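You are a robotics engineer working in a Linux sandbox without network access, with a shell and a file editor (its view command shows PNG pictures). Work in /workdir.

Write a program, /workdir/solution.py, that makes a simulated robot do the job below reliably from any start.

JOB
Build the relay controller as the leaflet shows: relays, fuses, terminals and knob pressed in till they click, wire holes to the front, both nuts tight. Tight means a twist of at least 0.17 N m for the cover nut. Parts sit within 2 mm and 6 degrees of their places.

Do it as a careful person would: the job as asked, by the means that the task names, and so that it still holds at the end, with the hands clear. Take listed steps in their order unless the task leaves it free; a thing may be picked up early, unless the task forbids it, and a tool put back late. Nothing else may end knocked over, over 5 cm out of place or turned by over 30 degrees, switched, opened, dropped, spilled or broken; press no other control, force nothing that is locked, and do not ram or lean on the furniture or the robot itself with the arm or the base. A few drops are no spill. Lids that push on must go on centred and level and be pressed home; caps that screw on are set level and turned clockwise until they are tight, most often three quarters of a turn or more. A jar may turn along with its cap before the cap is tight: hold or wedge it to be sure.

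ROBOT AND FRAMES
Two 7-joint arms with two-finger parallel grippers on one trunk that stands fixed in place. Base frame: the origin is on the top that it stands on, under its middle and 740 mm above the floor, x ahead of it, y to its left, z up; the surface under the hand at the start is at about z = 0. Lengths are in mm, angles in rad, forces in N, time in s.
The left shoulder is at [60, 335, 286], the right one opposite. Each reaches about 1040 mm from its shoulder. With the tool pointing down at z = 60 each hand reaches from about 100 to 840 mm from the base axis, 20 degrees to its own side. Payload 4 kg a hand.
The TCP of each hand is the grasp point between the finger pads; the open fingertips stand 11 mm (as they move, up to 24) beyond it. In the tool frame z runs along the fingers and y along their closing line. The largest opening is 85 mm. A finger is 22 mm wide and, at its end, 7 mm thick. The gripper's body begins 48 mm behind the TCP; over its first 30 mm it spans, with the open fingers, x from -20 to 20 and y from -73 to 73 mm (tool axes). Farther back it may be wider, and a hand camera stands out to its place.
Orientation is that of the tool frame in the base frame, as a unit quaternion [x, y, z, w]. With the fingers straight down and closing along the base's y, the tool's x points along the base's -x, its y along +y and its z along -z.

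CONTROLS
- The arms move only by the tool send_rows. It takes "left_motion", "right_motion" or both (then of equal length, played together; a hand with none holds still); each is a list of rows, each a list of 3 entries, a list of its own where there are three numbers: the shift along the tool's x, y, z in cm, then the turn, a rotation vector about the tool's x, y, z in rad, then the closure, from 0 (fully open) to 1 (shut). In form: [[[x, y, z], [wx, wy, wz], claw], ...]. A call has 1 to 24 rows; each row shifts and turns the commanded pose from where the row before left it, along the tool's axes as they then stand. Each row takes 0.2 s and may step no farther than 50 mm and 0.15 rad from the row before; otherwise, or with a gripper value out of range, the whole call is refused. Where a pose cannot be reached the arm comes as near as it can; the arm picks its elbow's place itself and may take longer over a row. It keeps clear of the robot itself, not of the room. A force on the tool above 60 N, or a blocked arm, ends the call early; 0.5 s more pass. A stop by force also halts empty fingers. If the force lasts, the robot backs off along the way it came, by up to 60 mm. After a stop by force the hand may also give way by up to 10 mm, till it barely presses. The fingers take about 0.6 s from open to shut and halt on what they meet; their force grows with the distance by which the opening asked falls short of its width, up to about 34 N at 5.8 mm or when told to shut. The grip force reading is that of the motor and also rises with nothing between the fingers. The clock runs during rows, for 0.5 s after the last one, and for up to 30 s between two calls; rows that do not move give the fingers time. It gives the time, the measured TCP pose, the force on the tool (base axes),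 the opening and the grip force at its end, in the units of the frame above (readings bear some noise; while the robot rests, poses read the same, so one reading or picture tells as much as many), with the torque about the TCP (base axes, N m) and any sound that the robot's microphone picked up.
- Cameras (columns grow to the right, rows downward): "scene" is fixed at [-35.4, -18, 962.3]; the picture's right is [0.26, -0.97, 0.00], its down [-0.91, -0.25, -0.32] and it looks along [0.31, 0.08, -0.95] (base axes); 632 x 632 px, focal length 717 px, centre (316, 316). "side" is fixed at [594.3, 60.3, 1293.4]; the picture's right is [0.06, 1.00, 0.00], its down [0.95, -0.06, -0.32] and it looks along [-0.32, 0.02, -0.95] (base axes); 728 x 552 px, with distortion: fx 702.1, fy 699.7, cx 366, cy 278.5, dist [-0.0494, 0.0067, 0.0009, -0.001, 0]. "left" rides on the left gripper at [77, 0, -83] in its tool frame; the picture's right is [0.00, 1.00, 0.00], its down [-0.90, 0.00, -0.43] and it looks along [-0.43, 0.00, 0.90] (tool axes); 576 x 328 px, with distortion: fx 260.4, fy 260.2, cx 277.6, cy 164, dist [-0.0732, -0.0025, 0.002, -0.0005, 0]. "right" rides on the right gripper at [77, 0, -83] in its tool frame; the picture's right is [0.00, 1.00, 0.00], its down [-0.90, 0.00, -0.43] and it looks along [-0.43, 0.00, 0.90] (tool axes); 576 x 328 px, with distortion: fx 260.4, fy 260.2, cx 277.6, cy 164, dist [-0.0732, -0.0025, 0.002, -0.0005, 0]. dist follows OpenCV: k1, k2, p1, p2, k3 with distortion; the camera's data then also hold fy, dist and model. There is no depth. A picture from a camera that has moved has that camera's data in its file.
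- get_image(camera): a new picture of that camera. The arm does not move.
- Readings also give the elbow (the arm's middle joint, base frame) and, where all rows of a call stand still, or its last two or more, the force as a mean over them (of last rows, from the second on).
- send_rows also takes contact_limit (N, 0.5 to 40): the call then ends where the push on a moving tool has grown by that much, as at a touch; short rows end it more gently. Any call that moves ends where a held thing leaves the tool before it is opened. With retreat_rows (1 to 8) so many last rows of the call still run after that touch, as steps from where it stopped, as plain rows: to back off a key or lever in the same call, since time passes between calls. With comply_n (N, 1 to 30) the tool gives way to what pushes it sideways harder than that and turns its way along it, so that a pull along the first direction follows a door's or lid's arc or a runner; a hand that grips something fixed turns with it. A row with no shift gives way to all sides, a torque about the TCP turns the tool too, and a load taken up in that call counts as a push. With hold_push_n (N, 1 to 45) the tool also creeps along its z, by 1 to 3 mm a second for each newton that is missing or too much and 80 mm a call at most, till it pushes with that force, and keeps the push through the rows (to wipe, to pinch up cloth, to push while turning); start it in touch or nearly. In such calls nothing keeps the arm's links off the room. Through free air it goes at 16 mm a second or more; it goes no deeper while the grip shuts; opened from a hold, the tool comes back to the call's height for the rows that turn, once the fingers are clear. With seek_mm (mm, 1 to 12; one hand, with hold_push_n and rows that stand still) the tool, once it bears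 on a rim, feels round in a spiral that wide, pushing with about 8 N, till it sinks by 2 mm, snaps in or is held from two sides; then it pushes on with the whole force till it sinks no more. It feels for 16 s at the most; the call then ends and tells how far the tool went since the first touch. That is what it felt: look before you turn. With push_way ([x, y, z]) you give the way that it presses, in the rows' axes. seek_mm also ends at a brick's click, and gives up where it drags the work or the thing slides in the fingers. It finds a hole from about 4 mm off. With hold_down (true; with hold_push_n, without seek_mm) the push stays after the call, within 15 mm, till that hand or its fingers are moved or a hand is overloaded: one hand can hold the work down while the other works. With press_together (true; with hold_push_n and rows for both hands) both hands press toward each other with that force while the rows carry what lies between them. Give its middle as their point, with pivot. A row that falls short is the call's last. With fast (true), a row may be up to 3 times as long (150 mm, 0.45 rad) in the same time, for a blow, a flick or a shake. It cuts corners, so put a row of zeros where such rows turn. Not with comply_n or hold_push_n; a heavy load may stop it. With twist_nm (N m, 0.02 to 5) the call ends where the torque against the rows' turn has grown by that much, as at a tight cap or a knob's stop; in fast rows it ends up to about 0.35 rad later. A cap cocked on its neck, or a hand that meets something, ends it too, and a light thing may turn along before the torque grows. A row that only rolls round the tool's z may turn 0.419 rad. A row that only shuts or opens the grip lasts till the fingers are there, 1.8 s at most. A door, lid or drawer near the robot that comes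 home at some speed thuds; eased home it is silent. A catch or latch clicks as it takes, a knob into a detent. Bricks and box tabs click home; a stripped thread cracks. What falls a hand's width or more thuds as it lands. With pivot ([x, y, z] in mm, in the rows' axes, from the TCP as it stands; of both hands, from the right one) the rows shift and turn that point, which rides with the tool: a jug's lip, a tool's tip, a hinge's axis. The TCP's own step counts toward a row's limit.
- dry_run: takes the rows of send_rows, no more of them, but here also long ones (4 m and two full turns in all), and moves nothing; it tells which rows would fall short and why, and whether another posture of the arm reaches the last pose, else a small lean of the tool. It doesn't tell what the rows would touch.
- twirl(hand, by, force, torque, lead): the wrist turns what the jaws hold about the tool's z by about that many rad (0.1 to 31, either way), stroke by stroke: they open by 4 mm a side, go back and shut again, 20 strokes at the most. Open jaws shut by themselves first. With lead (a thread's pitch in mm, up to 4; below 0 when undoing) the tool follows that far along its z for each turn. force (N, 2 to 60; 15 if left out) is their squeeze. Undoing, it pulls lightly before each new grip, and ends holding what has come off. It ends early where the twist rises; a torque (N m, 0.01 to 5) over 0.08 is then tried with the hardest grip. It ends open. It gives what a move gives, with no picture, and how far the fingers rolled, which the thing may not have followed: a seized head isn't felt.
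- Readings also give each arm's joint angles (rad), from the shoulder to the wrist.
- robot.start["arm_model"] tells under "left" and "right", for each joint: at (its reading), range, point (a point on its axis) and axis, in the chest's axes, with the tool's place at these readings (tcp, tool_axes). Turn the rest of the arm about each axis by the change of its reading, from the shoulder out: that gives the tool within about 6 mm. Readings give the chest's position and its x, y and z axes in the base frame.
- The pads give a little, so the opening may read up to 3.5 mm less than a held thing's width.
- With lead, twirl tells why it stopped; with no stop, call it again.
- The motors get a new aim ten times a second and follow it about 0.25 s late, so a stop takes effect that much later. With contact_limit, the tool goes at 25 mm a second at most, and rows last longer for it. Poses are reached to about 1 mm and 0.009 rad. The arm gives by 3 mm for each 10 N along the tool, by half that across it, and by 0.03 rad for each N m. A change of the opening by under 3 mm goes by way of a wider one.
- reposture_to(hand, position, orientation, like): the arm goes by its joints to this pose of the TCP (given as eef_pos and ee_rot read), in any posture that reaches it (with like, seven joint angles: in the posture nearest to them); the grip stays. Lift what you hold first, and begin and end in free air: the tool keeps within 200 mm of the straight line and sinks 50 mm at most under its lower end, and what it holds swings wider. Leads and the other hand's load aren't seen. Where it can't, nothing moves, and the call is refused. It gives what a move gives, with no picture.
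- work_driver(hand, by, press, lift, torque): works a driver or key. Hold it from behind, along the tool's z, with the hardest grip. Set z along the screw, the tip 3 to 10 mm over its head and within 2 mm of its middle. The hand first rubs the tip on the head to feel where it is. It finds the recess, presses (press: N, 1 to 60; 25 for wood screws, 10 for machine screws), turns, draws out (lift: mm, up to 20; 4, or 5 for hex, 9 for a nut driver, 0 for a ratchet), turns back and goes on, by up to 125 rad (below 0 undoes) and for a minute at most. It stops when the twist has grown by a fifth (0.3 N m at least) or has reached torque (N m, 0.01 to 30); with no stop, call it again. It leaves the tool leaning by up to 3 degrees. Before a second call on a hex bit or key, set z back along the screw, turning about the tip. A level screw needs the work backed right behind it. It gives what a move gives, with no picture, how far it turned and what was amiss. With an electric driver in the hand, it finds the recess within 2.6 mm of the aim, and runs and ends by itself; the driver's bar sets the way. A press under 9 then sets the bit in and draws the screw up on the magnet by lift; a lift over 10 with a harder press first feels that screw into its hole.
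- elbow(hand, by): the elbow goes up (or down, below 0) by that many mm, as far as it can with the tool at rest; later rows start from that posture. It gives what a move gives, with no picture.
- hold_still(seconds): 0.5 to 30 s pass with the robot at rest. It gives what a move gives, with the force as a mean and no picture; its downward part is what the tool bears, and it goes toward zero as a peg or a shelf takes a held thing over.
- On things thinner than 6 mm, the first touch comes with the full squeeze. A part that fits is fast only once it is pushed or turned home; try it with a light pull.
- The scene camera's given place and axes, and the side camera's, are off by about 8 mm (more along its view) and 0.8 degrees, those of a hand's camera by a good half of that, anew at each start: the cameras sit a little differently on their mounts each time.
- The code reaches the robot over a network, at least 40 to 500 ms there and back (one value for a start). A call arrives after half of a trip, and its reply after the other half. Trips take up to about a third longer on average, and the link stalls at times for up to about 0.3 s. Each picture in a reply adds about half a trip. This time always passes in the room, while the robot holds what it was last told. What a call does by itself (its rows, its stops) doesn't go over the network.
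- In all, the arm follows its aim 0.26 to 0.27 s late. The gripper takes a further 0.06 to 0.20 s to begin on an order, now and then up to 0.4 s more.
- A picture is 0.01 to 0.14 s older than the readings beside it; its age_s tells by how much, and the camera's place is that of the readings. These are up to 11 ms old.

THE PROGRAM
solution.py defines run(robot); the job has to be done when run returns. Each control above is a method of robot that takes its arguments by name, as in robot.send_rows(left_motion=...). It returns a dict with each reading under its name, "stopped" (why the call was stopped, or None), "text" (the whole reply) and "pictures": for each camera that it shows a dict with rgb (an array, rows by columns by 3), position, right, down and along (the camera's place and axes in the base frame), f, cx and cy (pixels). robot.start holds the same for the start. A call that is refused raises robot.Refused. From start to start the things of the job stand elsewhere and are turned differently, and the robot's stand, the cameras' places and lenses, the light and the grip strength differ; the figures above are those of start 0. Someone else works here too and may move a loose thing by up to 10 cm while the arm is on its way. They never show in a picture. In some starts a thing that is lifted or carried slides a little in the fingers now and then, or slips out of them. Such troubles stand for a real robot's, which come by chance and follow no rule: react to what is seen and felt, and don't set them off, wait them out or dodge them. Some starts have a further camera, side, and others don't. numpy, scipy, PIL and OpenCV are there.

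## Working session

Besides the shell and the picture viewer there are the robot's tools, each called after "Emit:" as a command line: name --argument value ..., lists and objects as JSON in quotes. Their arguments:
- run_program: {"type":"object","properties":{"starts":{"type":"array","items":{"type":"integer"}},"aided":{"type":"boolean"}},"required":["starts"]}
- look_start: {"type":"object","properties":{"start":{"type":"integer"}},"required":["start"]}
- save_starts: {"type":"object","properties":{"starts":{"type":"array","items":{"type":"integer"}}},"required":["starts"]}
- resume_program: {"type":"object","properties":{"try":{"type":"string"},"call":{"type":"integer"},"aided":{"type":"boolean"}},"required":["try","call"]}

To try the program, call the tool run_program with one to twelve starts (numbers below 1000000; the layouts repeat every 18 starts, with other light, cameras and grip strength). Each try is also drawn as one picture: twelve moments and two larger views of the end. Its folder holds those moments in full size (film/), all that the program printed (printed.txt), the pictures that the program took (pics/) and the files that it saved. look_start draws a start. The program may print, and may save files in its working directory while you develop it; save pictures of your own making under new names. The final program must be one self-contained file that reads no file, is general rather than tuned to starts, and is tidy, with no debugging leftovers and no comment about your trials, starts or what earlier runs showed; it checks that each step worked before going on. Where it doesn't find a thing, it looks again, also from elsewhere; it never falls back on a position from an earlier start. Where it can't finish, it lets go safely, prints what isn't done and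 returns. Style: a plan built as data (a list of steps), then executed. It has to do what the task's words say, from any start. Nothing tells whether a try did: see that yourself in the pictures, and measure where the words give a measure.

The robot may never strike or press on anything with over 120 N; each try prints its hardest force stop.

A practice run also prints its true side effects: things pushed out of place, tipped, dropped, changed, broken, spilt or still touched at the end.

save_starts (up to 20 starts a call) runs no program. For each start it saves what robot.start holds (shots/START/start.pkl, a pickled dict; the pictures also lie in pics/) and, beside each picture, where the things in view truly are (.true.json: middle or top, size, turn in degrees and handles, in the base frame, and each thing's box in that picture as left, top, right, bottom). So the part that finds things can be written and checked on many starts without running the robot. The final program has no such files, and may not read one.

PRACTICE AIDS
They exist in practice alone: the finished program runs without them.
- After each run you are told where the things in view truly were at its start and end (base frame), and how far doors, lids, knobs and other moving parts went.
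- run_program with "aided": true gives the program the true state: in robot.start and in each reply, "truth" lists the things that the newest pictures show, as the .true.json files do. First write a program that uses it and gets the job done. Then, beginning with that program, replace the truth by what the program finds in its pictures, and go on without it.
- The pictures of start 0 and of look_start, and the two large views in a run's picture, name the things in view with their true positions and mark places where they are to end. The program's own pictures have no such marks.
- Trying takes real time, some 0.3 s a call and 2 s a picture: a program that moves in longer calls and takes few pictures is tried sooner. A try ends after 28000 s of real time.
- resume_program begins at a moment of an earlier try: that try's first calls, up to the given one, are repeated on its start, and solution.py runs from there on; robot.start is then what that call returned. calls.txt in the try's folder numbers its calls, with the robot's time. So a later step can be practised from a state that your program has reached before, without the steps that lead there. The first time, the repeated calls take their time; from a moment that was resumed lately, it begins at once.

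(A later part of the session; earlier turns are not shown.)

```bash
cd /workdir && cat src/h_job.py
```

```text
# ---------------------------------------------------------------- looking

SLIDING = np.array([0.01, 0.01, 0.01, 5, 0.1, 5])  # how a small part may move between the pads, in the tool's axes
SWINGING = np.array([0.01, 0.2, 0.01, 5, 0.1, 5])
OVERVIEW = ((300, 330), (470, 320), (470, 90), (300, 10), (390, 200))
CLOSER_LOOKS = ((250, 130), (430, 420), (320, 470), (560, 250), (400, -40))


def aimed_at(point, R, distance):
    """The tool pose with this orientation whose camera has the point in its middle, so far away."""
    return frame(point - R @ (distance * MOUNT[:3, 2] + MOUNT[:3, 3]), R)


class Lookout:
    """Keeps the scene up to date with the hand cameras."""

    def __init__(self, hands, scene):
        self.hands, self.scene = hands, scene
        self.surveys = 0
        self.phantoms = []  # where a closer look or the fingers have found nothing

    def look_from(self, hand, T):
        hand.go(T)
        return hand.look()

    def raised_clear(self, hand, poses):
        """Those of the poses that the arm can take, raised as far as the things below demand."""
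        heights, body = widened(self.scene.heights(), 8), hand.body()
        poses = [shifted(T, max(0, 15 - clearance(heights, T, body)) * Z) for T in poses]
        return [T for T in poses if hand.strain(T) < np.inf]

    def looks(self, hand, poses, enough=np.inf):
        """Pictures from those of these poses that the arm gets to."""
        views = []
        for T in self.raised_clear(hand, poses):
            if len(views) < enough:
                with suppress(Blocked):
                    views.append(self.look_from(hand, T))
        return views

    def overviews(self, spots, height):
        """Pictures of each hand's half of the table, from slightly different places at each survey."""
        aside = 14 * np.sin(self.surveys * np.array([2.4, 1.3, 0]))
        return [view for hand in self.hands for view in self.looks(hand, [
            frame(aside + (x, y * hand.outward, height), downward(np.pi / 2 * hand.outward, rad(12))) for x, y in spots])]

    def round_the_plate(self, hand, distance):
        return self.looks(hand, [aimed_at(self.scene.plate[:3, 3], downward(rad(yaw) * hand.outward, rad(lean)), distance)
                                 for yaw, lean in ((40, 14), (120, -12), (210, -10), (150, 12), (70, -12), (0, 12))])

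    def side_views(self, hand, thing, R, count):
        """Pictures of a thing from beside a tool orientation; they show a terminal's wire holes if they can."""
        R = swing(R[:, 2], -Z) @ R
        distance = 175 if thing.kind in SMALL else 250
        options = [aimed_at(thing.middle, turn(rad(yaw) * Z) @ turn(rad(roll) * R[:, 0]) @ R, distance)
                   for yaw, roll in ((60, 0), (-60, 0), (0, 22), (0, -22), (110, 0), (-110, 0), (180, 0))]
        front = thing.pose[:3, 0] * (thing.kind in WIRE_HOLES)
        return self.looks(hand, sorted(self.raised_clear(hand, options), key=lambda T: (
            hand.strain(T) + T[2, 3] / 100 - 3 * T[:3, 2] @ front + 0.1 * gap(T, frame(R=R))[1])), count)

    def calibrate(self, hand):
        """Learns how the camera sits on the hand from pictures of the bare plate taken from all round."""
        shape, hand.lens.mount = SHAPES["plate"], MOUNT
        seen = [(view, see_plate(view, shape)) for view in self.round_the_plate(hand, 215)]
        seen = [(view, plate.pose) for view, plate in seen if plate and gap(plate.pose, self.scene.plate)[0] < 35]
        if len(seen) < 4:
            raise Trouble("the plate is not seen from enough sides")
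        views, poses = zip(*seen)
        plate = calibrate(hand.lens, views, shape, poses, PLATE_TOP)
        log("calibrated", hand.side, len(views), ps(plate), support(views, shape, plate), (inv(MOUNT) @ hand.lens.mount)[:3, 3], np.degrees(turn_vector(inv(MOUNT) @ hand.lens.mount)), hand.lens.offset)  # DBG
        if support(views, shape, plate) < 0.7:
            hand.lens.mount = MOUNT
            raise Trouble("the pictures of the plate do not agree")
        self.scene.plate, hand.lens.doubt = plate, 4
        return list(views)

    def find_controller(self, views):
        """Looks for the controller anywhere on the table; False if it is not seen."""
        scene = self.scene
        seen = [see_plate(view, scene.build) for view in views]
        seen += [see_cover(view) for view in views if any(kind == "cover" for kind, _ in scene.fitted)]
        plate = best_of(seen)
        if plate:
            scene.plate = shifted(plate.pose, (PLATE_TOP - plate.pose[2, 3]) * Z)
        return bool(plate)

    def measure_controller(self, views):
        """Brings the controller's pose up to date; False if it is not seen where it was."""
        scene = self.scene
        guesses = [scene.plate @ level((0, 0, 0), yaw) for yaw in (-0.03, 0, 0.03)]
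        poses = [fit(views, scene.build, T, LYING) for T in (scene.plate, match(views, scene.build, None, guesses, 7)[0][1])]
        borne, T = max(((support(views, scene.build, T), T) for T in poses), key=lambda entry: entry[0])
        log("controller", ps(T), "%.2f" % borne)  # DBG
        scene.plate = T if borne > 0.45 else scene.plate
        return borne > 0.45

    def set_up(self, views):
        """Finds the plate, maps the ground and calibrates both cameras; gives the pictures that this takes."""
        if not self.find_controller(views):
            raise Trouble("the plate is not in sight")
        for hand in self.hands:
            hand.lens.balance_on([view for view in views if view.lens is hand.lens], self.scene.plate)
        self.scene.map_ground(views)
        return [view for hand in self.hands[::-1] for view in self.calibrate(hand)]

    def survey(self, steps, thorough=False):
        """Finds the controller and the parts for the first of these steps afresh; if thorough, those for all."""
        scene, close, wanted = self.scene, [], [step.kind for step in steps]
        views = self.overviews(OVERVIEW, 290) + (self.overviews(CLOSER_LOOKS, 220) if thorough else [])
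        self.surveys += 1
        if not scene.mapped:
            close = self.set_up(views)
        elif not self.measure_controller(views) and self.find_controller(views):
            self.measure_controller(views)
        small = [kind for kind in wanted if kind in SMALL and (kind == wanted[0] or thorough or not scene.mapped)]
        before, scene.things = scene.things, [thing for thing in scene.things if thing.kind in SMALL and thing.kind not in small]
        for kind in [kind for kind in wanted if kind not in SMALL]:
            thing = scene.sight_large(views, kind, [old.pose for old in before if old.kind == kind])
            if not thing and not thorough:
                views, thorough = views + self.overviews(CLOSER_LOOKS, 220), True
                thing = scene.sight_large(views, kind)
            scene.things += filter(None, [thing])
        if not scene.mapped:
            scene.map_ground(views)
            scene.mapped = True
        self.enter(scene.sight(views + close, small), small)
        self.look_further(steps[0], small, views + close, thorough)
        for thing in scene.things: log("seen", thing.kind, "%.2f" % thing.score, thing.middle, ps(thing.pose), "askew" * thing.askew)  # DBG

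    def lacks(self, kind, wanted):
        real = [thing for thing in self.scene.all_of(kind) if all(norm(thing.middle - spot) > 12 for spot in self.phantoms)]
        return len(real) < wanted.count(kind)

    def look_further(self, step, wanted, views, thorough):
        """Looks for a missing small part in its place and around the controller; if thorough, all over it too."""
        scene, kind = self.scene, step.kind
        if self.lacks(kind, wanted):
            close = self.round_the_plate(self.hands[self.surveys % 2], 200)
            self.measure_controller(close)
            self.enter(filter(None, [scene.sight_in_place(close, kind, step.place)]), wanted)
            self.enter(scene.sight(close, [kind]), wanted)
            if thorough and self.lacks(kind, wanted):
                self.enter(filter(None, [scene.search(views + close, kind)]), wanted)

    def enter(self, things, wanted):
        """Adds new things to the scene, doubtful ones only while some of their kind are missing."""
        for thing in things:
            if thing.score > 0.6 or self.lacks(thing.kind, wanted):
                self.scene.things.append(thing)

    def find_again(self, thing, views):
        """Brings a thing's entry up to date with new pictures."""
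        scene = self.scene
        scene.things.remove(thing)
        if thing.kind in SMALL:
            seen = scene.sight(views, [thing.kind], thing.middle, 130, 0.75)
            new = max(seen, key=lambda new: new.score - norm(new.middle - thing.middle) / 400, default=None)
            if not new or new.score < 0.5 or thing.askew:
                askew = scene.search(views, thing.kind, thing.middle, 18)
                new = best_of([new, askew])
        else:
            new = scene.sight_large(views, thing.kind, [thing.pose])
        if not new:
            self.phantoms.append(thing.middle)
            raise Trouble(f"the {thing.kind} is no longer where it was")
        log("found", new.kind, "%.2f" % new.score, ps(new.pose), "moved", new.middle - thing.middle, "askew" * new.askew)  # DBG
        scene.things.append(new)
        return new

    def measure_load(self, hand, view):
        """Updates how the load sits in the fingers: it may have slid down or, more rarely, swung between the pads."""
        load, tool = hand.load, view.tool_pose
        small, colour = load.kind in SMALL, None if load.kind == "spacer" else COLOUR_OF[load.kind]
        views = [view.with_fingers() if small else view]
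        down = unit(-(tool + hand.origin.pose @ inv(load.pose))[2, :3] * (1, 0, 1))
        pivot = frame((0, 0, fingertip(hand.width) - 5))

        def best(pitches, slack):
            guesses = [tool @ pivot @ frame(R=turn(rad(pitch) * Y)) @ inv(pivot) @ shifted(load.pose, by * down)
                       for pitch in pitches for by in (0, 3, 6, 9)]
            poses = guesses[:1] + [T for _, T in match(views, load.shape, colour, guesses, 3, tool[:3, [0, 2]].T)[:3]]
            poses = [fit(views, load.shape, T, slack if small else FREE, (3, 3, 2, 2), tool[:3, :3]) for T in poses]
            scores = [score_of(views, load.shape, colour, T) + 0.04 * (T is poses[0]) for T in poses]
            return max(scores), inv(tool) @ poses[int(np.argmax(scores))]

        score, seen = best([0], SLIDING)
        swung_score, swung = best([-7, 7, -14, 14, -22, 22], SWINGING)
        has_swung = swung_score > score + (0.12 if small else 0) and load.kind != "nut"
        log("load", load.kind, "%.2f swung %.2f %.1f" % (score, swung_score, np.degrees(turn_vector(swung @ inv(load.pose))[1])), "SWUNG" * bool(has_swung), end=" ")  # DBG
        score, seen = (swung_score, swung) if has_swung else (score, seen)
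        middle = (0, 0, SIZES[load.kind][2] / 2)
        slide, sight = apply(seen, middle) - apply(load.pose, middle), unit(apply(load.pose, middle) - MOUNT[:3, 3])
        across = unit(np.cross(Y, sight))  # one picture tells little along its line of sight
        log("slide", slide, "across %.2f along %.2f" % (slide @ across, slide @ sight), "turn", np.degrees(turn_vector(seen @ inv(load.pose))))  # DBG
        if score < 0.44:
            return
        if not small:
            load.pose = seen
        elif has_swung:
            load.pose = shifted(seen, -np.clip(slide @ sight, 0, 4) * sight)
        elif abs(slide @ across) > 1.1 and abs(down @ across) > 0.3:
            load.pose = shifted(load.pose, np.clip(slide @ across / (down @ across), -6, 10) * down)

    def confirm(self, hand, step):
        """Checks in a picture that the part of this step is in its place."""
        part = Thing(step.kind, self.scene.plate @ frame(step.place))

        def shown_by(view):
            T = fit([view], part.shape, match([view], part.shape, None, [part.pose], 2)[0][1], LYING / 20, (2, 2))
            log("confirm", step.kind, "%.2f" % score_of([view], part.shape, None, T))  # DBG
            return score_of([view], part.shape, None, T) > 0.35

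        if not shown_by(hand.look()) and not any(map(shown_by, self.side_views(hand, part, hand.pose[:3, :3], 3))):
            raise Trouble(f"the {step.kind} is not seen in its place")


# ---------------------------------------------------------------- the job

ATTEMPTS = 8
NUT_TORQUE, NUT_PITCH, NUT_TRAVEL = 0.25, 1.0, 6.0
NUT_HOLD = 30.6  # height of the TCP above a nut's base at which the fingers pass over the knob's shaft


class Job:
    def __init__(self, robot):
        self.scene = Scene()
        self.hands = left, right = [Hand(robot, side, self.scene) for side in ("left", "right")]
        left.other, right.other = right, left
        self.lookout = Lookout(self.hands, self.scene)
        self.clear_views = []  # of the controller, taken before a large part hides it
        self.tried = []  # where parts have been sought for the present step

    # Taking a part

    def target_site(self, step):
        poses = likenesses(step.kind, self.scene.plate @ frame(step.place))
        return Site(self.scene, step.kind, poses, (3, 2), leeway=9.5 * (step.kind == "spacer"), upright=step.kind == "nut")

    def plan_carry(self, thing, target):
        """The carry that takes a thing to its target or towards it, and whether it gets there."""
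        if target.holding(thing.pose) is not None:
            thing.pose, thing.askew = target.holding(thing.pose), False
        carry = not thing.askew and choose_carry(self.hands, thing.kind, source_site(self.scene, thing), target)
        if carry or thing.kind not in SMALL:
            return carry, True
        return choose_stopover(self.hands, self.scene, thing, target), False

    def choose_part(self, kind):
        """The part to take next: first one that lies on the controller, last one that has given trouble."""
        def merit(thing):
            in_the_way = (abs(apply(inv(self.scene.plate), thing.middle)[:2]) < (58, 87)).all()
            tried = sum(norm(thing.middle - spot) < 15 for spot in self.tried)
            return thing.score + 0.1 * thing.pose[2, 2] + 0.7 * in_the_way - 0.3 * tried

        if not self.scene.all_of(kind):
            raise Trouble(f"no {kind} is in sight")
        thing = max(self.scene.all_of(kind), key=merit)
        self.tried.append(thing.middle)
        return thing

    def fetch(self, step):
        """Grips a part for this step in a way that suits its place; gives the hand that holds it."""
        thing = self.choose_part(step.kind)
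        for _ in range(7):
            carry, direct = self.pick_up(thing, self.target_site(step))
            if direct:
                return carry.hand
            carry.hand.lift()
            thing = self.put_down(carry.hand, carry.leaving)
        raise Trouble(f"the {step.kind} cannot be brought into a good grip")

    def pick_up(self, thing, target):
        """Looks at a thing from close by until it is sure how to take it, and grips it."""
        scene, lookout = self.scene, self.lookout
        carry, direct = self.plan_carry(thing, target)
        views = []
        for _ in range(6):
            hand = carry.hand if carry else self.hands[int(thing.middle[1] < 0)]
            T = carry.taking.pose @ carry.grip.pose if carry else frame(thing.middle, hand.at_ease[:3, :3])
            log("carry", direct, hand.side, carry and "%.2f %s w%.0f c%.2f" % (carry.cost, pt(carry.grip.pose), *carry.grip[1:]), "at", pt(T), "to", carry and pt(carry.leaving.pose @ carry.grip.pose))  # DBG
            hover = shifted(T, (max(solid[:, 2].max() for solid in thing.solids()) + 50 - T[2, 3]) * Z)
            if views and not carry:
                raise Trouble(f"no grip on the {thing.kind} is free")
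            if views and gap(hover, hand.pose)[0] < 20 and gap(hover, hand.pose)[1] < 0.4:
                self.take(hand, thing, carry.grip, carry.taking)
                return carry, direct
            hand.claw = 0.0
            if carry and thing.kind not in SMALL:
                R = (carry.leaving.pose @ carry.grip.pose)[:3, :3]
                self.clear_views = lookout.looks(hand, [aimed_at(scene.plate[:3, 3] + 25 * Z, R, 200)])
            plain = carry and T[2, 2] < -0.9 and not thing.askew
            views = lookout.side_views(hand, thing, T[:3, :3], 1 if plain else 2)
            try:
                views += [lookout.look_from(hand, hover)] if carry or not views else []
            except Blocked:
                (carry, direct), views = self.plan_carry(thing, target), []
                continue
            before, thing = thing, lookout.find_again(thing, views)
            same = carry and direct and not thing.askew and norm(thing.middle - before.middle) < 5
            kept = same and target.holding(thing.pose) is None and source_site(scene, thing).stance(hand, carry.grip, T)
            if kept and kept.cost < carry.taking.cost + 0.6 and gap(kept.pose @ carry.grip.pose, T)[1] < 0.2:
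                carry = carry._replace(taking=kept)
            else:
                carry, direct = self.plan_carry(thing, target)
        raise Trouble(f"the {thing.kind} cannot be reached")

    def take(self, hand, thing, grip, stance):
        T = stance.pose @ grip.pose
        above = shifted(T, (min(14.0, SIZES[thing.kind][2]) + 4) * Z)
        hand.claw, hand.aim = 1 - stance.opening / OPEN, hand.pose
        hand.move(frame((*T[:2, 3], hand.aim[2, 3]), T[:3, :3]))
        free = hand.move(above, 12, contact_limit=8)
        if free:
            hand.settle(above, 0.9)
            free = hand.lower_to(T[2, 3], 6) or hand.pose[2, 3] < T[2, 3] + 1.5
        if free:
            hand.settle(T, 0.9)
            hand.open_to(0)
        if not free or abs(hand.width - grip.width) > 2.5:
            hand.let_go(max(stance.opening, hand.width + 6))
            hand.shun(T)
            self.lookout.phantoms.append(thing.middle)
            raise Trouble(f"the fingers missed the {thing.kind}")
        planned = inv(grip.pose)
        hand.load = Thing(thing.kind, shifted(planned, (inv(hand.pose) @ stance.pose - planned)[:3, 3] * (1, 0, 1)))
        hand.held_width, hand.origin = hand.width, stance
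        self.scene.things.remove(thing)

    def put_down(self, hand, stance):
        """Sets the load down at a stance; gives it as a loose thing."""
        load = hand.load
        T = stance.pose @ inv(load.pose)
        self.lookout.measure_load(hand, self.lookout.look_from(hand, shifted(T, 50 * Z)))
        T = shifted(T, (stance.pose - T @ load.pose)[:3, 3])
        if hand.move(shifted(T, 14 * Z), 10, contact_limit=4):
            hand.settle(shifted(T, 14 * Z), 0.6)
            hand.lower_to(T[2, 3] - 4, 3, 2)
        hand.let_go(stance.opening)
        self.scene.things.append(Thing(load.kind, stance.pose))
        return self.scene.things[-1]

    # Fitting it

    def stance_for(self, hand, step):
        stance = self.target_site(step).stance(hand, Grip(inv(hand.load.pose), hand.held_width, 0), hand.pose)
        if not stance:
            raise Trouble(f"the {step.kind} cannot be fitted the way it is held")
        return stance

    def approach(self, hand, step, stance):
        """Brings the load to just above its guide, led by a picture of both; gives the tool's final pose and stance."""
        scene, load = self.scene, hand.load
        goal = inv(scene.plate) @ stance.pose
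        high, rise = max(step.entry + 22, STUD_TOP + 14) - step.place[2], step.entry + 8 - step.place[2]
        view = self.lookout.look_from(hand, shifted(stance.pose @ inv(load.pose), high * Z))
        before = load.pose
        self.lookout.measure_load(hand, view)
        views = [view.without(solids_of(load.shape, view.tool_pose @ load.pose), 3)] + self.clear_views * (step.kind not in SMALL)
        if not self.lookout.measure_controller(views):
            raise Trouble("the controller is not where it was")
        if gap(before, load.pose)[1] > rad(5):
            stance = self.stance_for(hand, step)
            goal = inv(scene.plate) @ stance.pose
        T = scene.plate @ goal @ inv(load.pose)
        hand.move(shifted(T, high * Z))
        if not hand.move(shifted(T, rise * Z), 10, contact_limit=5):
            hand.move(shifted(T, high * Z))
            hand.check_load()
            raise Trouble(f"the {step.kind} has met something on its way down")
        hand.settle(shifted(T, rise * Z), 0.5, apply(load.pose, [(0, 0, 0)] if step.kind in SMALL else [(*stud, 0) for stud in STUDS]))
        hand.check_load()
        return T, stance

    def above(self, hand, T):
        """How far the tool is above a pose."""
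        log("  short of the seat by", (hand.pose - T)[:3, 3], "turned", np.degrees(turn_vector(hand.pose @ inv(T))))  # DBG
        hand.check_load()
        return (hand.pose - T)[2, 3]

    def slip_on(self, hand, T, stance):
        for _ in range(2):
            hand.lower_to(T[2, 3] + stance.lift + 0.5, 4)
            if self.above(hand, T) < max(stance.lift + 2, 12):
                return True
            hand.push(8, seek_mm=4)
        return False

    def lower_over_studs(self, hand, T, stance):
        for _ in range(4):
            hand.lower_to(T[2, 3] - 2, 5)
            if self.above(hand, T) < 1.5:
                return True
            hand.push(9, seek_mm=3)
        return False

    def click_in(self, hand, T, stance):
        """Presses till the part clicks; one that was found in its place may have clicked before."""
        was_in = self.above(hand, T) < 2.5
        hand.sounds = ""
        hand.lower_to(T[2, 3] - 3, 4, 3)
        for force, seek in ((22, {}), (18, {"seek_mm": 3}), (30, {})):
            if self.above(hand, T) < 13 and "snap" not in hand.sounds:
                hand.push(force, 8, **seek)
        return "snap" in hand.sounds and self.above(hand, T) < 7 or was_in

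    def screw_on(self, hand, T, stance):
        hand.lower_to(T[2, 3] - 3, 3, 3)
        if self.above(hand, T) > 3:
            hand.push(5, seek_mm=3)
        start = self.above(hand, T)
        if start > NUT_TRAVEL + 6:
            return False
        base, hand.load = apply(T @ hand.load.pose, (0, 0, 0)), None
        for call in range(8):
            if call or start < 3:
                hand.aim = hand.pose
                hand.open_to(37)
                height = NUT_HOLD + max(1.8, min(start, NUT_TRAVEL) - 1.9 * call)
                hand.move(frame(base + height * Z, swing(hand.aim[:3, 2], -Z) @ hand.aim[:3, :3]))
            hand.command("twirl", hand=hand.side, by=12, force=20, torque=NUT_TORQUE, lead=NUT_PITCH)
            hand.aim = hand.pose
            self.above(hand, T)  # DBG
            if "shut on nothing" in hand.reading["text"]:
                break
            if "rose to the torque" in hand.reading["text"]:
                if self.height_by_touch(hand) < base[2] + SIZES["nut"][2] + 2.5:
                    return True
                hand.move(frame(base + (NUT_HOLD + 4) * Z, hand.aim[:3, :3]), 6, contact_limit=5)
                hand.command("twirl", hand=hand.side, by=-15, force=30, lead=-NUT_PITCH)
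                break
        hand.let_go(40)
        raise Trouble("the nut does not run down its thread")

    def height_by_touch(self, hand):
        """Feels for the top of what stands between the open fingers, and ends above it with open fingers."""
        hand.shift(16 * Z, 8)
        hand.open_to(0)
        hand.lower_to(hand.pose[2, 3] - 20, 3, 2)
        top = hand.pose[2, 3] - fingertip(0)
        log("  top felt at", top - PLATE_TOP)  # DBG
        hand.shift(8 * Z, 8)
        hand.open_to(37)
        return top

    def carry_out(self, step):
        hand = self.fetch(step)
        fit_it = getattr(self, step.action.replace(" ", "_"))
        in_place = self.target_site(step).holding(hand.pose @ hand.load.pose) is not None
        if not in_place:
            hand.lift()
        for _ in range(3):
            stance = self.stance_for(hand, step)
            if in_place:
                T, in_place = shifted(hand.pose, (stance.pose - hand.pose @ hand.load.pose)[2, 3] * Z), False
            else:
                T, stance = self.approach(hand, step, stance)
            if fit_it(hand, T, stance):
                hand.let_go(max(stance.opening, hand.width))
                if step.action == "slip on":  # the other actions are checked by feel and sound
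                    self.lookout.confirm(hand, step)
                self.scene.fitted += ((step.kind, step.place),)
                return
            hand.aim = hand.pose
            hand.shift((step.entry + 14 - step.place[2] - self.above(hand, T)) * Z, 5)
        hand.shun(T)
        raise Trouble(f"the {step.kind} does not go into its place")

    def free_hands(self):
        """Puts back what a hand still holds."""
        for hand in self.hands:
            if hand.load:
                with suppress(Trouble):
                    self.put_down(hand, hand.origin)
            if hand.load:
                with suppress(Trouble):
                    hand.aim = hand.pose
                    hand.lower_to(0, 3, 10)
                    hand.let_go(hand.held_width + 8)

    def complete(self, steps):
        """Tries the first of these steps until it is done, looking at the table afresh after each trouble."""
        step, self.tried = steps[0], []
        for attempt in range(ATTEMPTS):
            try:
                if attempt or not self.scene.mapped:
                    self.lookout.survey(steps, attempt in (2, 4, 6))
                self.carry_out(step)
                return True
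            except Trouble as trouble:
                print(f"{step.action} {step.kind}: {trouble}")
                log("TROUBLE", step.kind, trouble)  # DBG
                self.free_hands()
        return False

    def withdraw(self):
        for hand in sorted(self.hands, key=lambda hand: hand.pose[2, 3]):
            with suppress(Trouble):
                hand.park()
```

```bash
cd /workdir && cat src/c_vision.py
```

```text
# ---------------------------------------------------------------- pictures

MOUNT = frame((77, 0, -83), np.array([(0, 1, 0), (-0.9029, 0, -0.4298), (-0.4298, 0, 0.9029)]).T)
GAMMA = 2.2
LYING = np.array([0, 0, 0.5, 30, 30, 0.01])  # how far a pose may be off: three turns, three shifts
STANDING = np.array([0, 0, 0.5, 30, 30, 30])
FREE = np.array([0.5, 0.5, 0.5, 30, 30, 30])


def ramp(values, low, high):
    return np.clip((values - low) / (high - low), 0, 1)


def filled(shape, outlines):
    mask = np.zeros(shape, np.uint8)
    for outline in outlines:
        cv2.fillConvexPoly(mask, cv2.convexHull(np.round(outline).astype(np.int32)), 1)
    return mask


class View:
    """A picture from a hand camera. The lens object holds that camera's calibration."""

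    def __init__(self, picture, lens, opening):
        self.lens, self.opening = lens, opening
        self.rgb = np.array(picture["rgb"], np.uint8)
        self.light = cv2.GaussianBlur((self.rgb / np.float32(255)) ** GAMMA, (0, 0), 0.6)
        u, _, v = np.linalg.svd(np.array([picture[axis] for axis in ("right", "down", "along")], float).T)
        self.tool = frame(picture["position"], u @ v) @ inv(MOUNT)
        self.focal = np.array([picture["f"], picture.get("fy", picture["f"])], float)
        self.centre = np.array([picture["cx"], picture["cy"]], float)
        self.warp = np.array(picture.get("dist", np.zeros(5)), float)
        self.size = np.array(self.rgb.shape[1::-1])
        fingers = [apply(self.tool_pose, solid) for solid in gripper_solids(opening)[:10]]
        self.inside = np.pad(np.ones(self.size[::-1] - 6, bool), 3)
        self.clear = self.inside & ~self.covered(fingers, lens.doubt)
        self.cache, self.floor = {}, None

    @property
    def tool_pose(self):
        return shifted(self.tool, self.lens.offset)

    @property
    def pose(self):
        return self.tool_pose @ self.lens.mount

    @property
    def eye(self):
        return self.pose[:3, 3]

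    def distort(self, xy):
        k1, k2, p1, p2, k3 = self.warp
        x, y = xy[..., 0], xy[..., 1]
        r = np.minimum(x * x + y * y, 3)
        gain = 1 + r * (k1 + r * (k2 + r * k3))
        return np.stack([x * gain + 2 * p1 * x * y + p2 * (r + 2 * x * x),
                         y * gain + 2 * p2 * x * y + p1 * (r + 2 * y * y)], -1)

    def project(self, points):
        pose = self.pose
        q = (points - pose[:3, 3]) @ pose[:3, :3]
        return self.distort(q[..., :2] / np.maximum(q[..., 2:], 5)) * self.focal + self.centre

    def ray(self, pixels):
        xy = seen = (np.asarray(pixels, float) - self.centre) / self.focal
        for _ in range(8):
            xy = xy + seen - self.distort(xy)
        return unit(np.concatenate([xy, np.ones_like(xy[..., :1])], -1) @ self.pose[:3, :3].T)

    def at_height(self, pixels, z):
        ray = self.ray(pixels)
        return self.eye + ray * (z - self.eye[2]) / np.minimum(ray[..., 2:], -0.05)

    def pick(self, image, pixels):
        index = np.minimum(np.maximum(pixels + 0.5, 0), self.size - 1).astype(int)
        return image[index[..., 1], index[..., 0]]

    def shows(self, points):
        return self.pick(self.clear, self.project(points)) & self.unhidden(points)

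    def unhidden(self, points):
        """Which points the floor, if there is one, leaves in sight."""
        if self.floor is None:
            return True
        way = points + unit(self.eye - points) * np.array([3, 6, 10, 16, 24, 34, 46])[:, None, None]
        return (way[..., 2] > self.floor[cells(way)] - 1).all(0)

    def covered(self, solids, margin):
        mask = filled(self.size[::-1], [self.project(solid) for solid in solids])
        return cv2.dilate(mask, np.ones((2 * margin + 1,) * 2, np.uint8)) > 0

    def without(self, solids, margin=2, floor=None):
        """The same picture with these solids masked out; a floor (a height map) hides what is behind its steps."""
        view = copy.copy(self)
        view.clear, view.floor = self.clear & ~self.covered(solids, margin), floor
        return view

    def without_edges(self, placed):
        """The same picture with the edges of these known things, given as (shape, pose), masked out."""
        marks = np.zeros(self.clear.shape, np.uint8)
        for shape, T in placed:
            for pixel, normal in zip(*self.edges_of(shape, T)[1:3]):
                cv2.line(marks, *((pixel + side * normal[::-1] * (1, -1)).round().astype(int).tolist() for side in (-4, 4)), 1, 2)
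        view = copy.copy(self)
        view.clear = self.clear & (marks == 0)
        return view

    def with_fingers(self):
        """The same picture with nothing masked out, to see what lies between the fingers."""
        view = copy.copy(self)
        view.clear = self.inside
        return view

    def colour(self, name):
        """How much each pixel looks like that colour, from 0 to 1."""
        if not self.cache:
            balanced = cv2.GaussianBlur(self.rgb / np.float32(255), (0, 0), 0.6) * self.lens.balance
            hsv = cv2.split(cv2.cvtColor(balanced, cv2.COLOR_RGB2HSV))
            self.cache.update({key: (255 * rule(*hsv)).astype(np.uint8) for key, rule in COLOURS.items()})
        return self.cache[name] / np.float32(255)

    def evidence(self, colour, low, high):
        """For 16 outward directions, how well each pixel of a cut-out suits an inner edge, then an outline."""
        cut = np.ix_(*(np.clip(np.arange(low[i], high[i]), 0, self.size[i] - 1) for i in (1, 0)))
        dv, du = np.gradient(cv2.GaussianBlur(self.rgb[cut].astype(np.float32), (0, 0), 0.9), axis=(0, 1))
        uu, uv, vv = (du * du).sum(2), (du * dv).sum(2), (dv * dv).sum(2)
        peak = cv2.dilate(np.sqrt(uu + vv), np.ones((5, 5))) + 4
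        slopes = [np.sqrt(np.maximum(c * c * uu + 2 * c * s * uv + s * s * vv, 0)) for c, s in COMPASS[:8]]
        edges = np.stack([np.maximum(slopes[i] - 0.6 * slopes[i - 4], 0) / peak for i in range(8)] * 2)
        if colour is None:
            return np.concatenate([edges, edges])
        dv, du = np.gradient(cv2.GaussianBlur(self.colour(colour)[cut], (0, 0), 1.2))
        steps = np.stack([np.clip(-4 * (c * du + s * dv), -0.5, 1) for c, s in COMPASS])
        return np.concatenate([edges, 0.6 * (edges + steps)])

    def edges_of(self, shape, T):
        """Visible edge points: in the room, in the picture, their normals there, and outline flags."""
        points, directions, outward = shape.seen_from(apply(inv(T), self.eye))
        points = apply(T, points)
        pixels, ahead, beside = self.project(points + np.array([0 * outward, directions, outward]) @ T[:3, :3].T / 10)
        normals = unit(ahead - pixels)[:, ::-1] * (1, -1)
        normals[((beside - pixels) * normals).sum(1) < 0] *= -1
        keep = self.pick(self.clear, pixels) & self.unhidden(points)
        return points[keep], pixels[keep], normals[keep], outward.any(1)[keep]

    def misfit(self, shape, T, reach):
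        """Edge points, their distance (px) from the picture's edges, its change per mm, and weights."""
        points, pixels, normals, _ = self.edges_of(shape, T)
        if not len(points):
            return points, np.zeros(0), np.zeros((0, 3)), np.zeros(0)
        steps = np.arange(-reach - 1, reach + 1.01, 0.5)
        across = pixels[:, None] + normals[:, None] * steps[:, None]
        along = 0.7 * normals[:, None, ::-1] * (1, -1)
        profile = sum(cv2.remap(self.light, (across + s * along).astype(np.float32), None, cv2.INTER_CUBIC)
                      for s in (1, -1)) / 2
        slope = norm(profile[:, 2:] - profile[:, :-2], axis=2)
        shown = 255 * np.maximum(profile, 0) ** (1 / GAMMA)
        contrast = norm(shown[:, 3:-1] - shown[:, 1:-3], axis=2)
        peaks = (slope[:, 1:-1] >= slope[:, 2:]) & (slope[:, 1:-1] > slope[:, :-2])
        merit = peaks * np.minimum(contrast, 15 + contrast / 3) * np.exp(-(steps[2:-2] / reach) ** 2)
        i, k = np.arange(len(points)), merit.argmax(1)
        a, b, c = slope[i, k], slope[i, k + 1], slope[i, k + 2]
        weights = ramp(contrast[i, k], 3, 18) * peaks[i, k]
        found = steps[k + 2] + np.clip(0.25 * (a - c) / np.minimum(a - 2 * b + c, -1e-9), -0.5, 0.5)
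        change = ((self.project(points + 0.01 * np.eye(3)[:, None]) - pixels) * normals).sum(2).T
        return points, -found, change / 0.01, weights


class Lens:
    """What has been learned of one hand camera: its true mount and its colour balance."""

    def __init__(self):
        self.mount = MOUNT
        self.offset = np.zeros(3)  # of the tool's reading from where the camera's data put the tool
        self.balance = np.ones(3, np.float32)
        self.doubt = 14  # pixels kept clear around the fingers

    def balance_on(self, views, plate):
        """The dark mat around the plate serves as a grey card."""
        ring = apply(plate, [(x, y, -8) for x in range(-90, 91, 5) for y in range(-115, 116, 5) if abs(x) > 70 or abs(y) > 100])
        pixels = np.vstack([view.pick(view.rgb, view.project(ring[view.shows(ring)])) for view in views])
        grey = pixels[(np.ptp(pixels, axis=1) < 0.25 * pixels.max(1)) & (pixels.max(1) < 135)]
        if len(grey) > 50:
            middle = np.median(grey, 0)
            self.balance = ((78 * middle.mean()) ** 0.5 / middle).astype(np.float32)
        for view in views:
            view.cache.clear()


def hue_near(hue, middle, width):
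    return ramp(abs((hue - middle + 180) % 360 - 180), width + 6, width - 2)


COMPASS = np.array([(np.cos(a), np.sin(a)) for a in np.arange(16) * np.pi / 8], np.float32)
COLOURS = {
    "orange": lambda h, s, v: hue_near(h, 31, 11) * ramp(s, 0.3, 0.48) * ramp(v, 0.1, 0.18),
    "stripe": lambda h, s, v: hue_near(h, 20, 12) * ramp(s, 0.2, 0.4) * ramp(v, 0.25, 0.4),
    "red": lambda h, s, v: hue_near(h, 0, 11) * ramp(s, 0.3, 0.48) * ramp(v, 0.1, 0.18),
    "green": lambda h, s, v: hue_near(h, 130, 32) * ramp(s, 0.14, 0.3) * ramp(v, 0.08, 0.16),
    "blue": lambda h, s, v: hue_near(h, 232, 17) * ramp(s, 0.2, 0.4) * ramp(v, 0.1, 0.18),
    "pink": lambda h, s, v: hue_near(h, 0, 22) * ramp(s, 0.06, 0.12) * ramp(s, 0.42, 0.34) * ramp(v, 0.4, 0.5),
    "pale": lambda h, s, v: ramp(v, 0.33, 0.5) * np.maximum(ramp(s, 0.16, 0.08), hue_near(h, 60, 35) * ramp(s, 0.32, 0.24)),
    "grey": lambda h, s, v: ramp(v, 0.48, 0.4) * ramp(s, 0.22, 0.14),
    "black": lambda h, s, v: ramp(v, 0.28, 0.18) * ramp(s * v, 0.08, 0.05),
}
COLOUR_OF = {"spacer": "pale", "nut": None, "knob": "black", "relay": "orange", "blue fuse": "blue",
             "red fuse": "red", "green terminal": "green", "supply terminal": "black", "board": None,
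             "cover": "pale", "plate": None}


def blobs(mask, least):
    """The pixel lists of a mask's connected patches."""
    count, labels, stats, _ = cv2.connectedComponentsWithStats(mask.astype(np.uint8))
    return [np.argwhere(labels[y:y + h, x:x + w] == i)[:, ::-1] + (x, y)
            for i, (x, y, w, h, area) in enumerate(stats) if i and area >= least]


def moved_by(T, twist):
    return frame(T[:3, 3] + twist[3:], turn(twist[:3]) @ T[:3, :3])


def robust(misses, weights, reach):
    return weights / (1 + (misses / max(0.35, reach / 4)) ** 2)


def fit(views, shape, T, slack, reaches=(4, 3, 2, 2, 2), axes=np.eye(3)):
    """The pose near T at which the shape's edges lie on those of the pictures."""
    basis = np.kron(np.eye(2), axes) * slack
    state = np.zeros(6)
    for reach in reaches:
        H, g = 0.5 * np.eye(6), 0.5 * state
        for view in views:
            points, misses, change, weights = view.misfit(shape, T, reach)
            J = np.hstack([np.cross(points - T[:3, 3], change), change]) @ basis
            weights = robust(misses, weights, reach)
            H, g = H + J.T @ (J * weights[:, None]), g + J.T @ (weights * misses)
        step = -np.linalg.solve(H, g)
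        state, T = state + step, moved_by(T, basis @ step)
    return T


def borne_edges(views, shape, T):
    """For each visible edge point: how well the pictures bear it out, and the direction in which it fixes the shape."""
    misfits = [view.misfit(shape, T, 2) for view in views]
    return (np.concatenate([[]] + [np.sqrt(weights) * ramp(abs(misses), 1.1, 0.5) for _, misses, _, weights in misfits]),
            np.vstack([np.zeros((0, 3))] + [unit(change) for _, _, change, _ in misfits]))


def support(views, shape, T):
    """The share of the shape's visible edges that the pictures bear out."""
    borne, _ = borne_edges(views, shape, T)
    return float(borne.sum() / max(len(borne), 20))


def weakest_support(views, shape, T):
    """That share in the direction in which it is least; it is low where a shape merely lies along a straight edge."""
    borne, ways = borne_edges(views, shape, T)
    spare = (0.05 * len(borne) + 1) * np.eye(3)
    return eigh(ways.T @ (ways * borne[:, None]) + spare * borne.sum() / max(len(borne), 20), ways.T @ ways + spare)[0][0]


def match(views, shape, colour, poses, radius, axes=np.eye(3)[:2]):
    """Slides each pose along two axes to where it suits the pictures best; gives (score, pose), best first."""
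    middle = np.mean([apply(T, shape.edges[:, :3].mean(0)) for T in poses], 0)
    step = min((norm(middle - view.eye) / view.focal[0] for view in views), default=1.0)
    reach = np.arange(-np.ceil(radius / step), np.ceil(radius / step) + 1) * step
    shifts = np.stack(np.meshgrid(reach, reach), -1).reshape(-1, 2) @ axes
    totals, counts = np.zeros((len(poses), len(shifts))), np.full(len(poses), 10.0)
    for view in views:
        edges = [view.edges_of(shape, T) for T in poses]
        everywhere = np.vstack([pixels for _, pixels, _, _ in edges])
        if not len(everywhere):
            continue
        moves = np.round(np.clip(view.project(middle + shifts) - view.project(middle), -99, 99)).astype(int)
        low = (everywhere.min(0) + moves.min(0)).astype(int) - 4
        maps = view.evidence(colour, low, (everywhere.max(0) + moves.max(0)).astype(int) + 5)
        strides = np.array([1, maps.shape[2]])
        for i, (_, pixels, normals, outline) in enumerate(edges):
            way = np.round(np.arctan2(normals[:, 1], normals[:, 0]) * 8 / np.pi).astype(int) % 16 + 16 * outline
            index = way * maps[0].size + (np.round(pixels).astype(int) - low) @ strides
            totals[i] += maps.ravel()[index[:, None] + moves @ strides].sum(0)
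            counts[i] += len(pixels)
    found = [(total.max() / count, shifted(T, shifts[total.argmax()])) for total, count, T in zip(totals, counts, poses)]
    return sorted(found, key=lambda entry: -entry[0])


def calibrate(lens, views, shape, seen, height):
    """Fits a camera's mount and the pose of a level thing at a known height to what several views suggest."""
    marks = np.vstack(shape.hulls())
    sightings = [apply(inv(view.pose) @ T, marks) for view, T in zip(views, seen)]
    T = shifted(seen[0], (height - seen[0][2, 3]) * Z)
    for reach in (0, 0, 0, 5, 4, 3, 3, 2, 2, 2):
        H, g = np.diag([1e3] * 3 + [0.01] * 3 + [1e12, 1e12, 1, 0.001, 0.001, 1e9]), np.zeros(12)
        for view, sighting in zip(views, sightings):
            if reach:
                points, misses, change, weights = view.misfit(shape, T, reach)
                weights = robust(misses, weights, reach)
            else:
                points, change = np.repeat(apply(T, marks), 3, 0), np.tile(np.eye(3), (len(marks), 1))
                misses = (apply(T, marks) - apply(view.pose, sighting)).ravel()
                weights = np.ones(len(misses))
            R = view.pose[:3, :3]
            J = np.hstack([-np.cross(points - view.eye, change) @ R, -change @ R,
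                           np.cross(points - T[:3, 3], change), change])
            H, g = H + J.T @ (J * weights[:, None]), g + J.T @ (weights * misses)
        step = -np.linalg.solve(H, g)
        lens.mount, T = lens.mount @ frame(step[3:6], turn(step[:3])), moved_by(T, step[6:])
    return T
```

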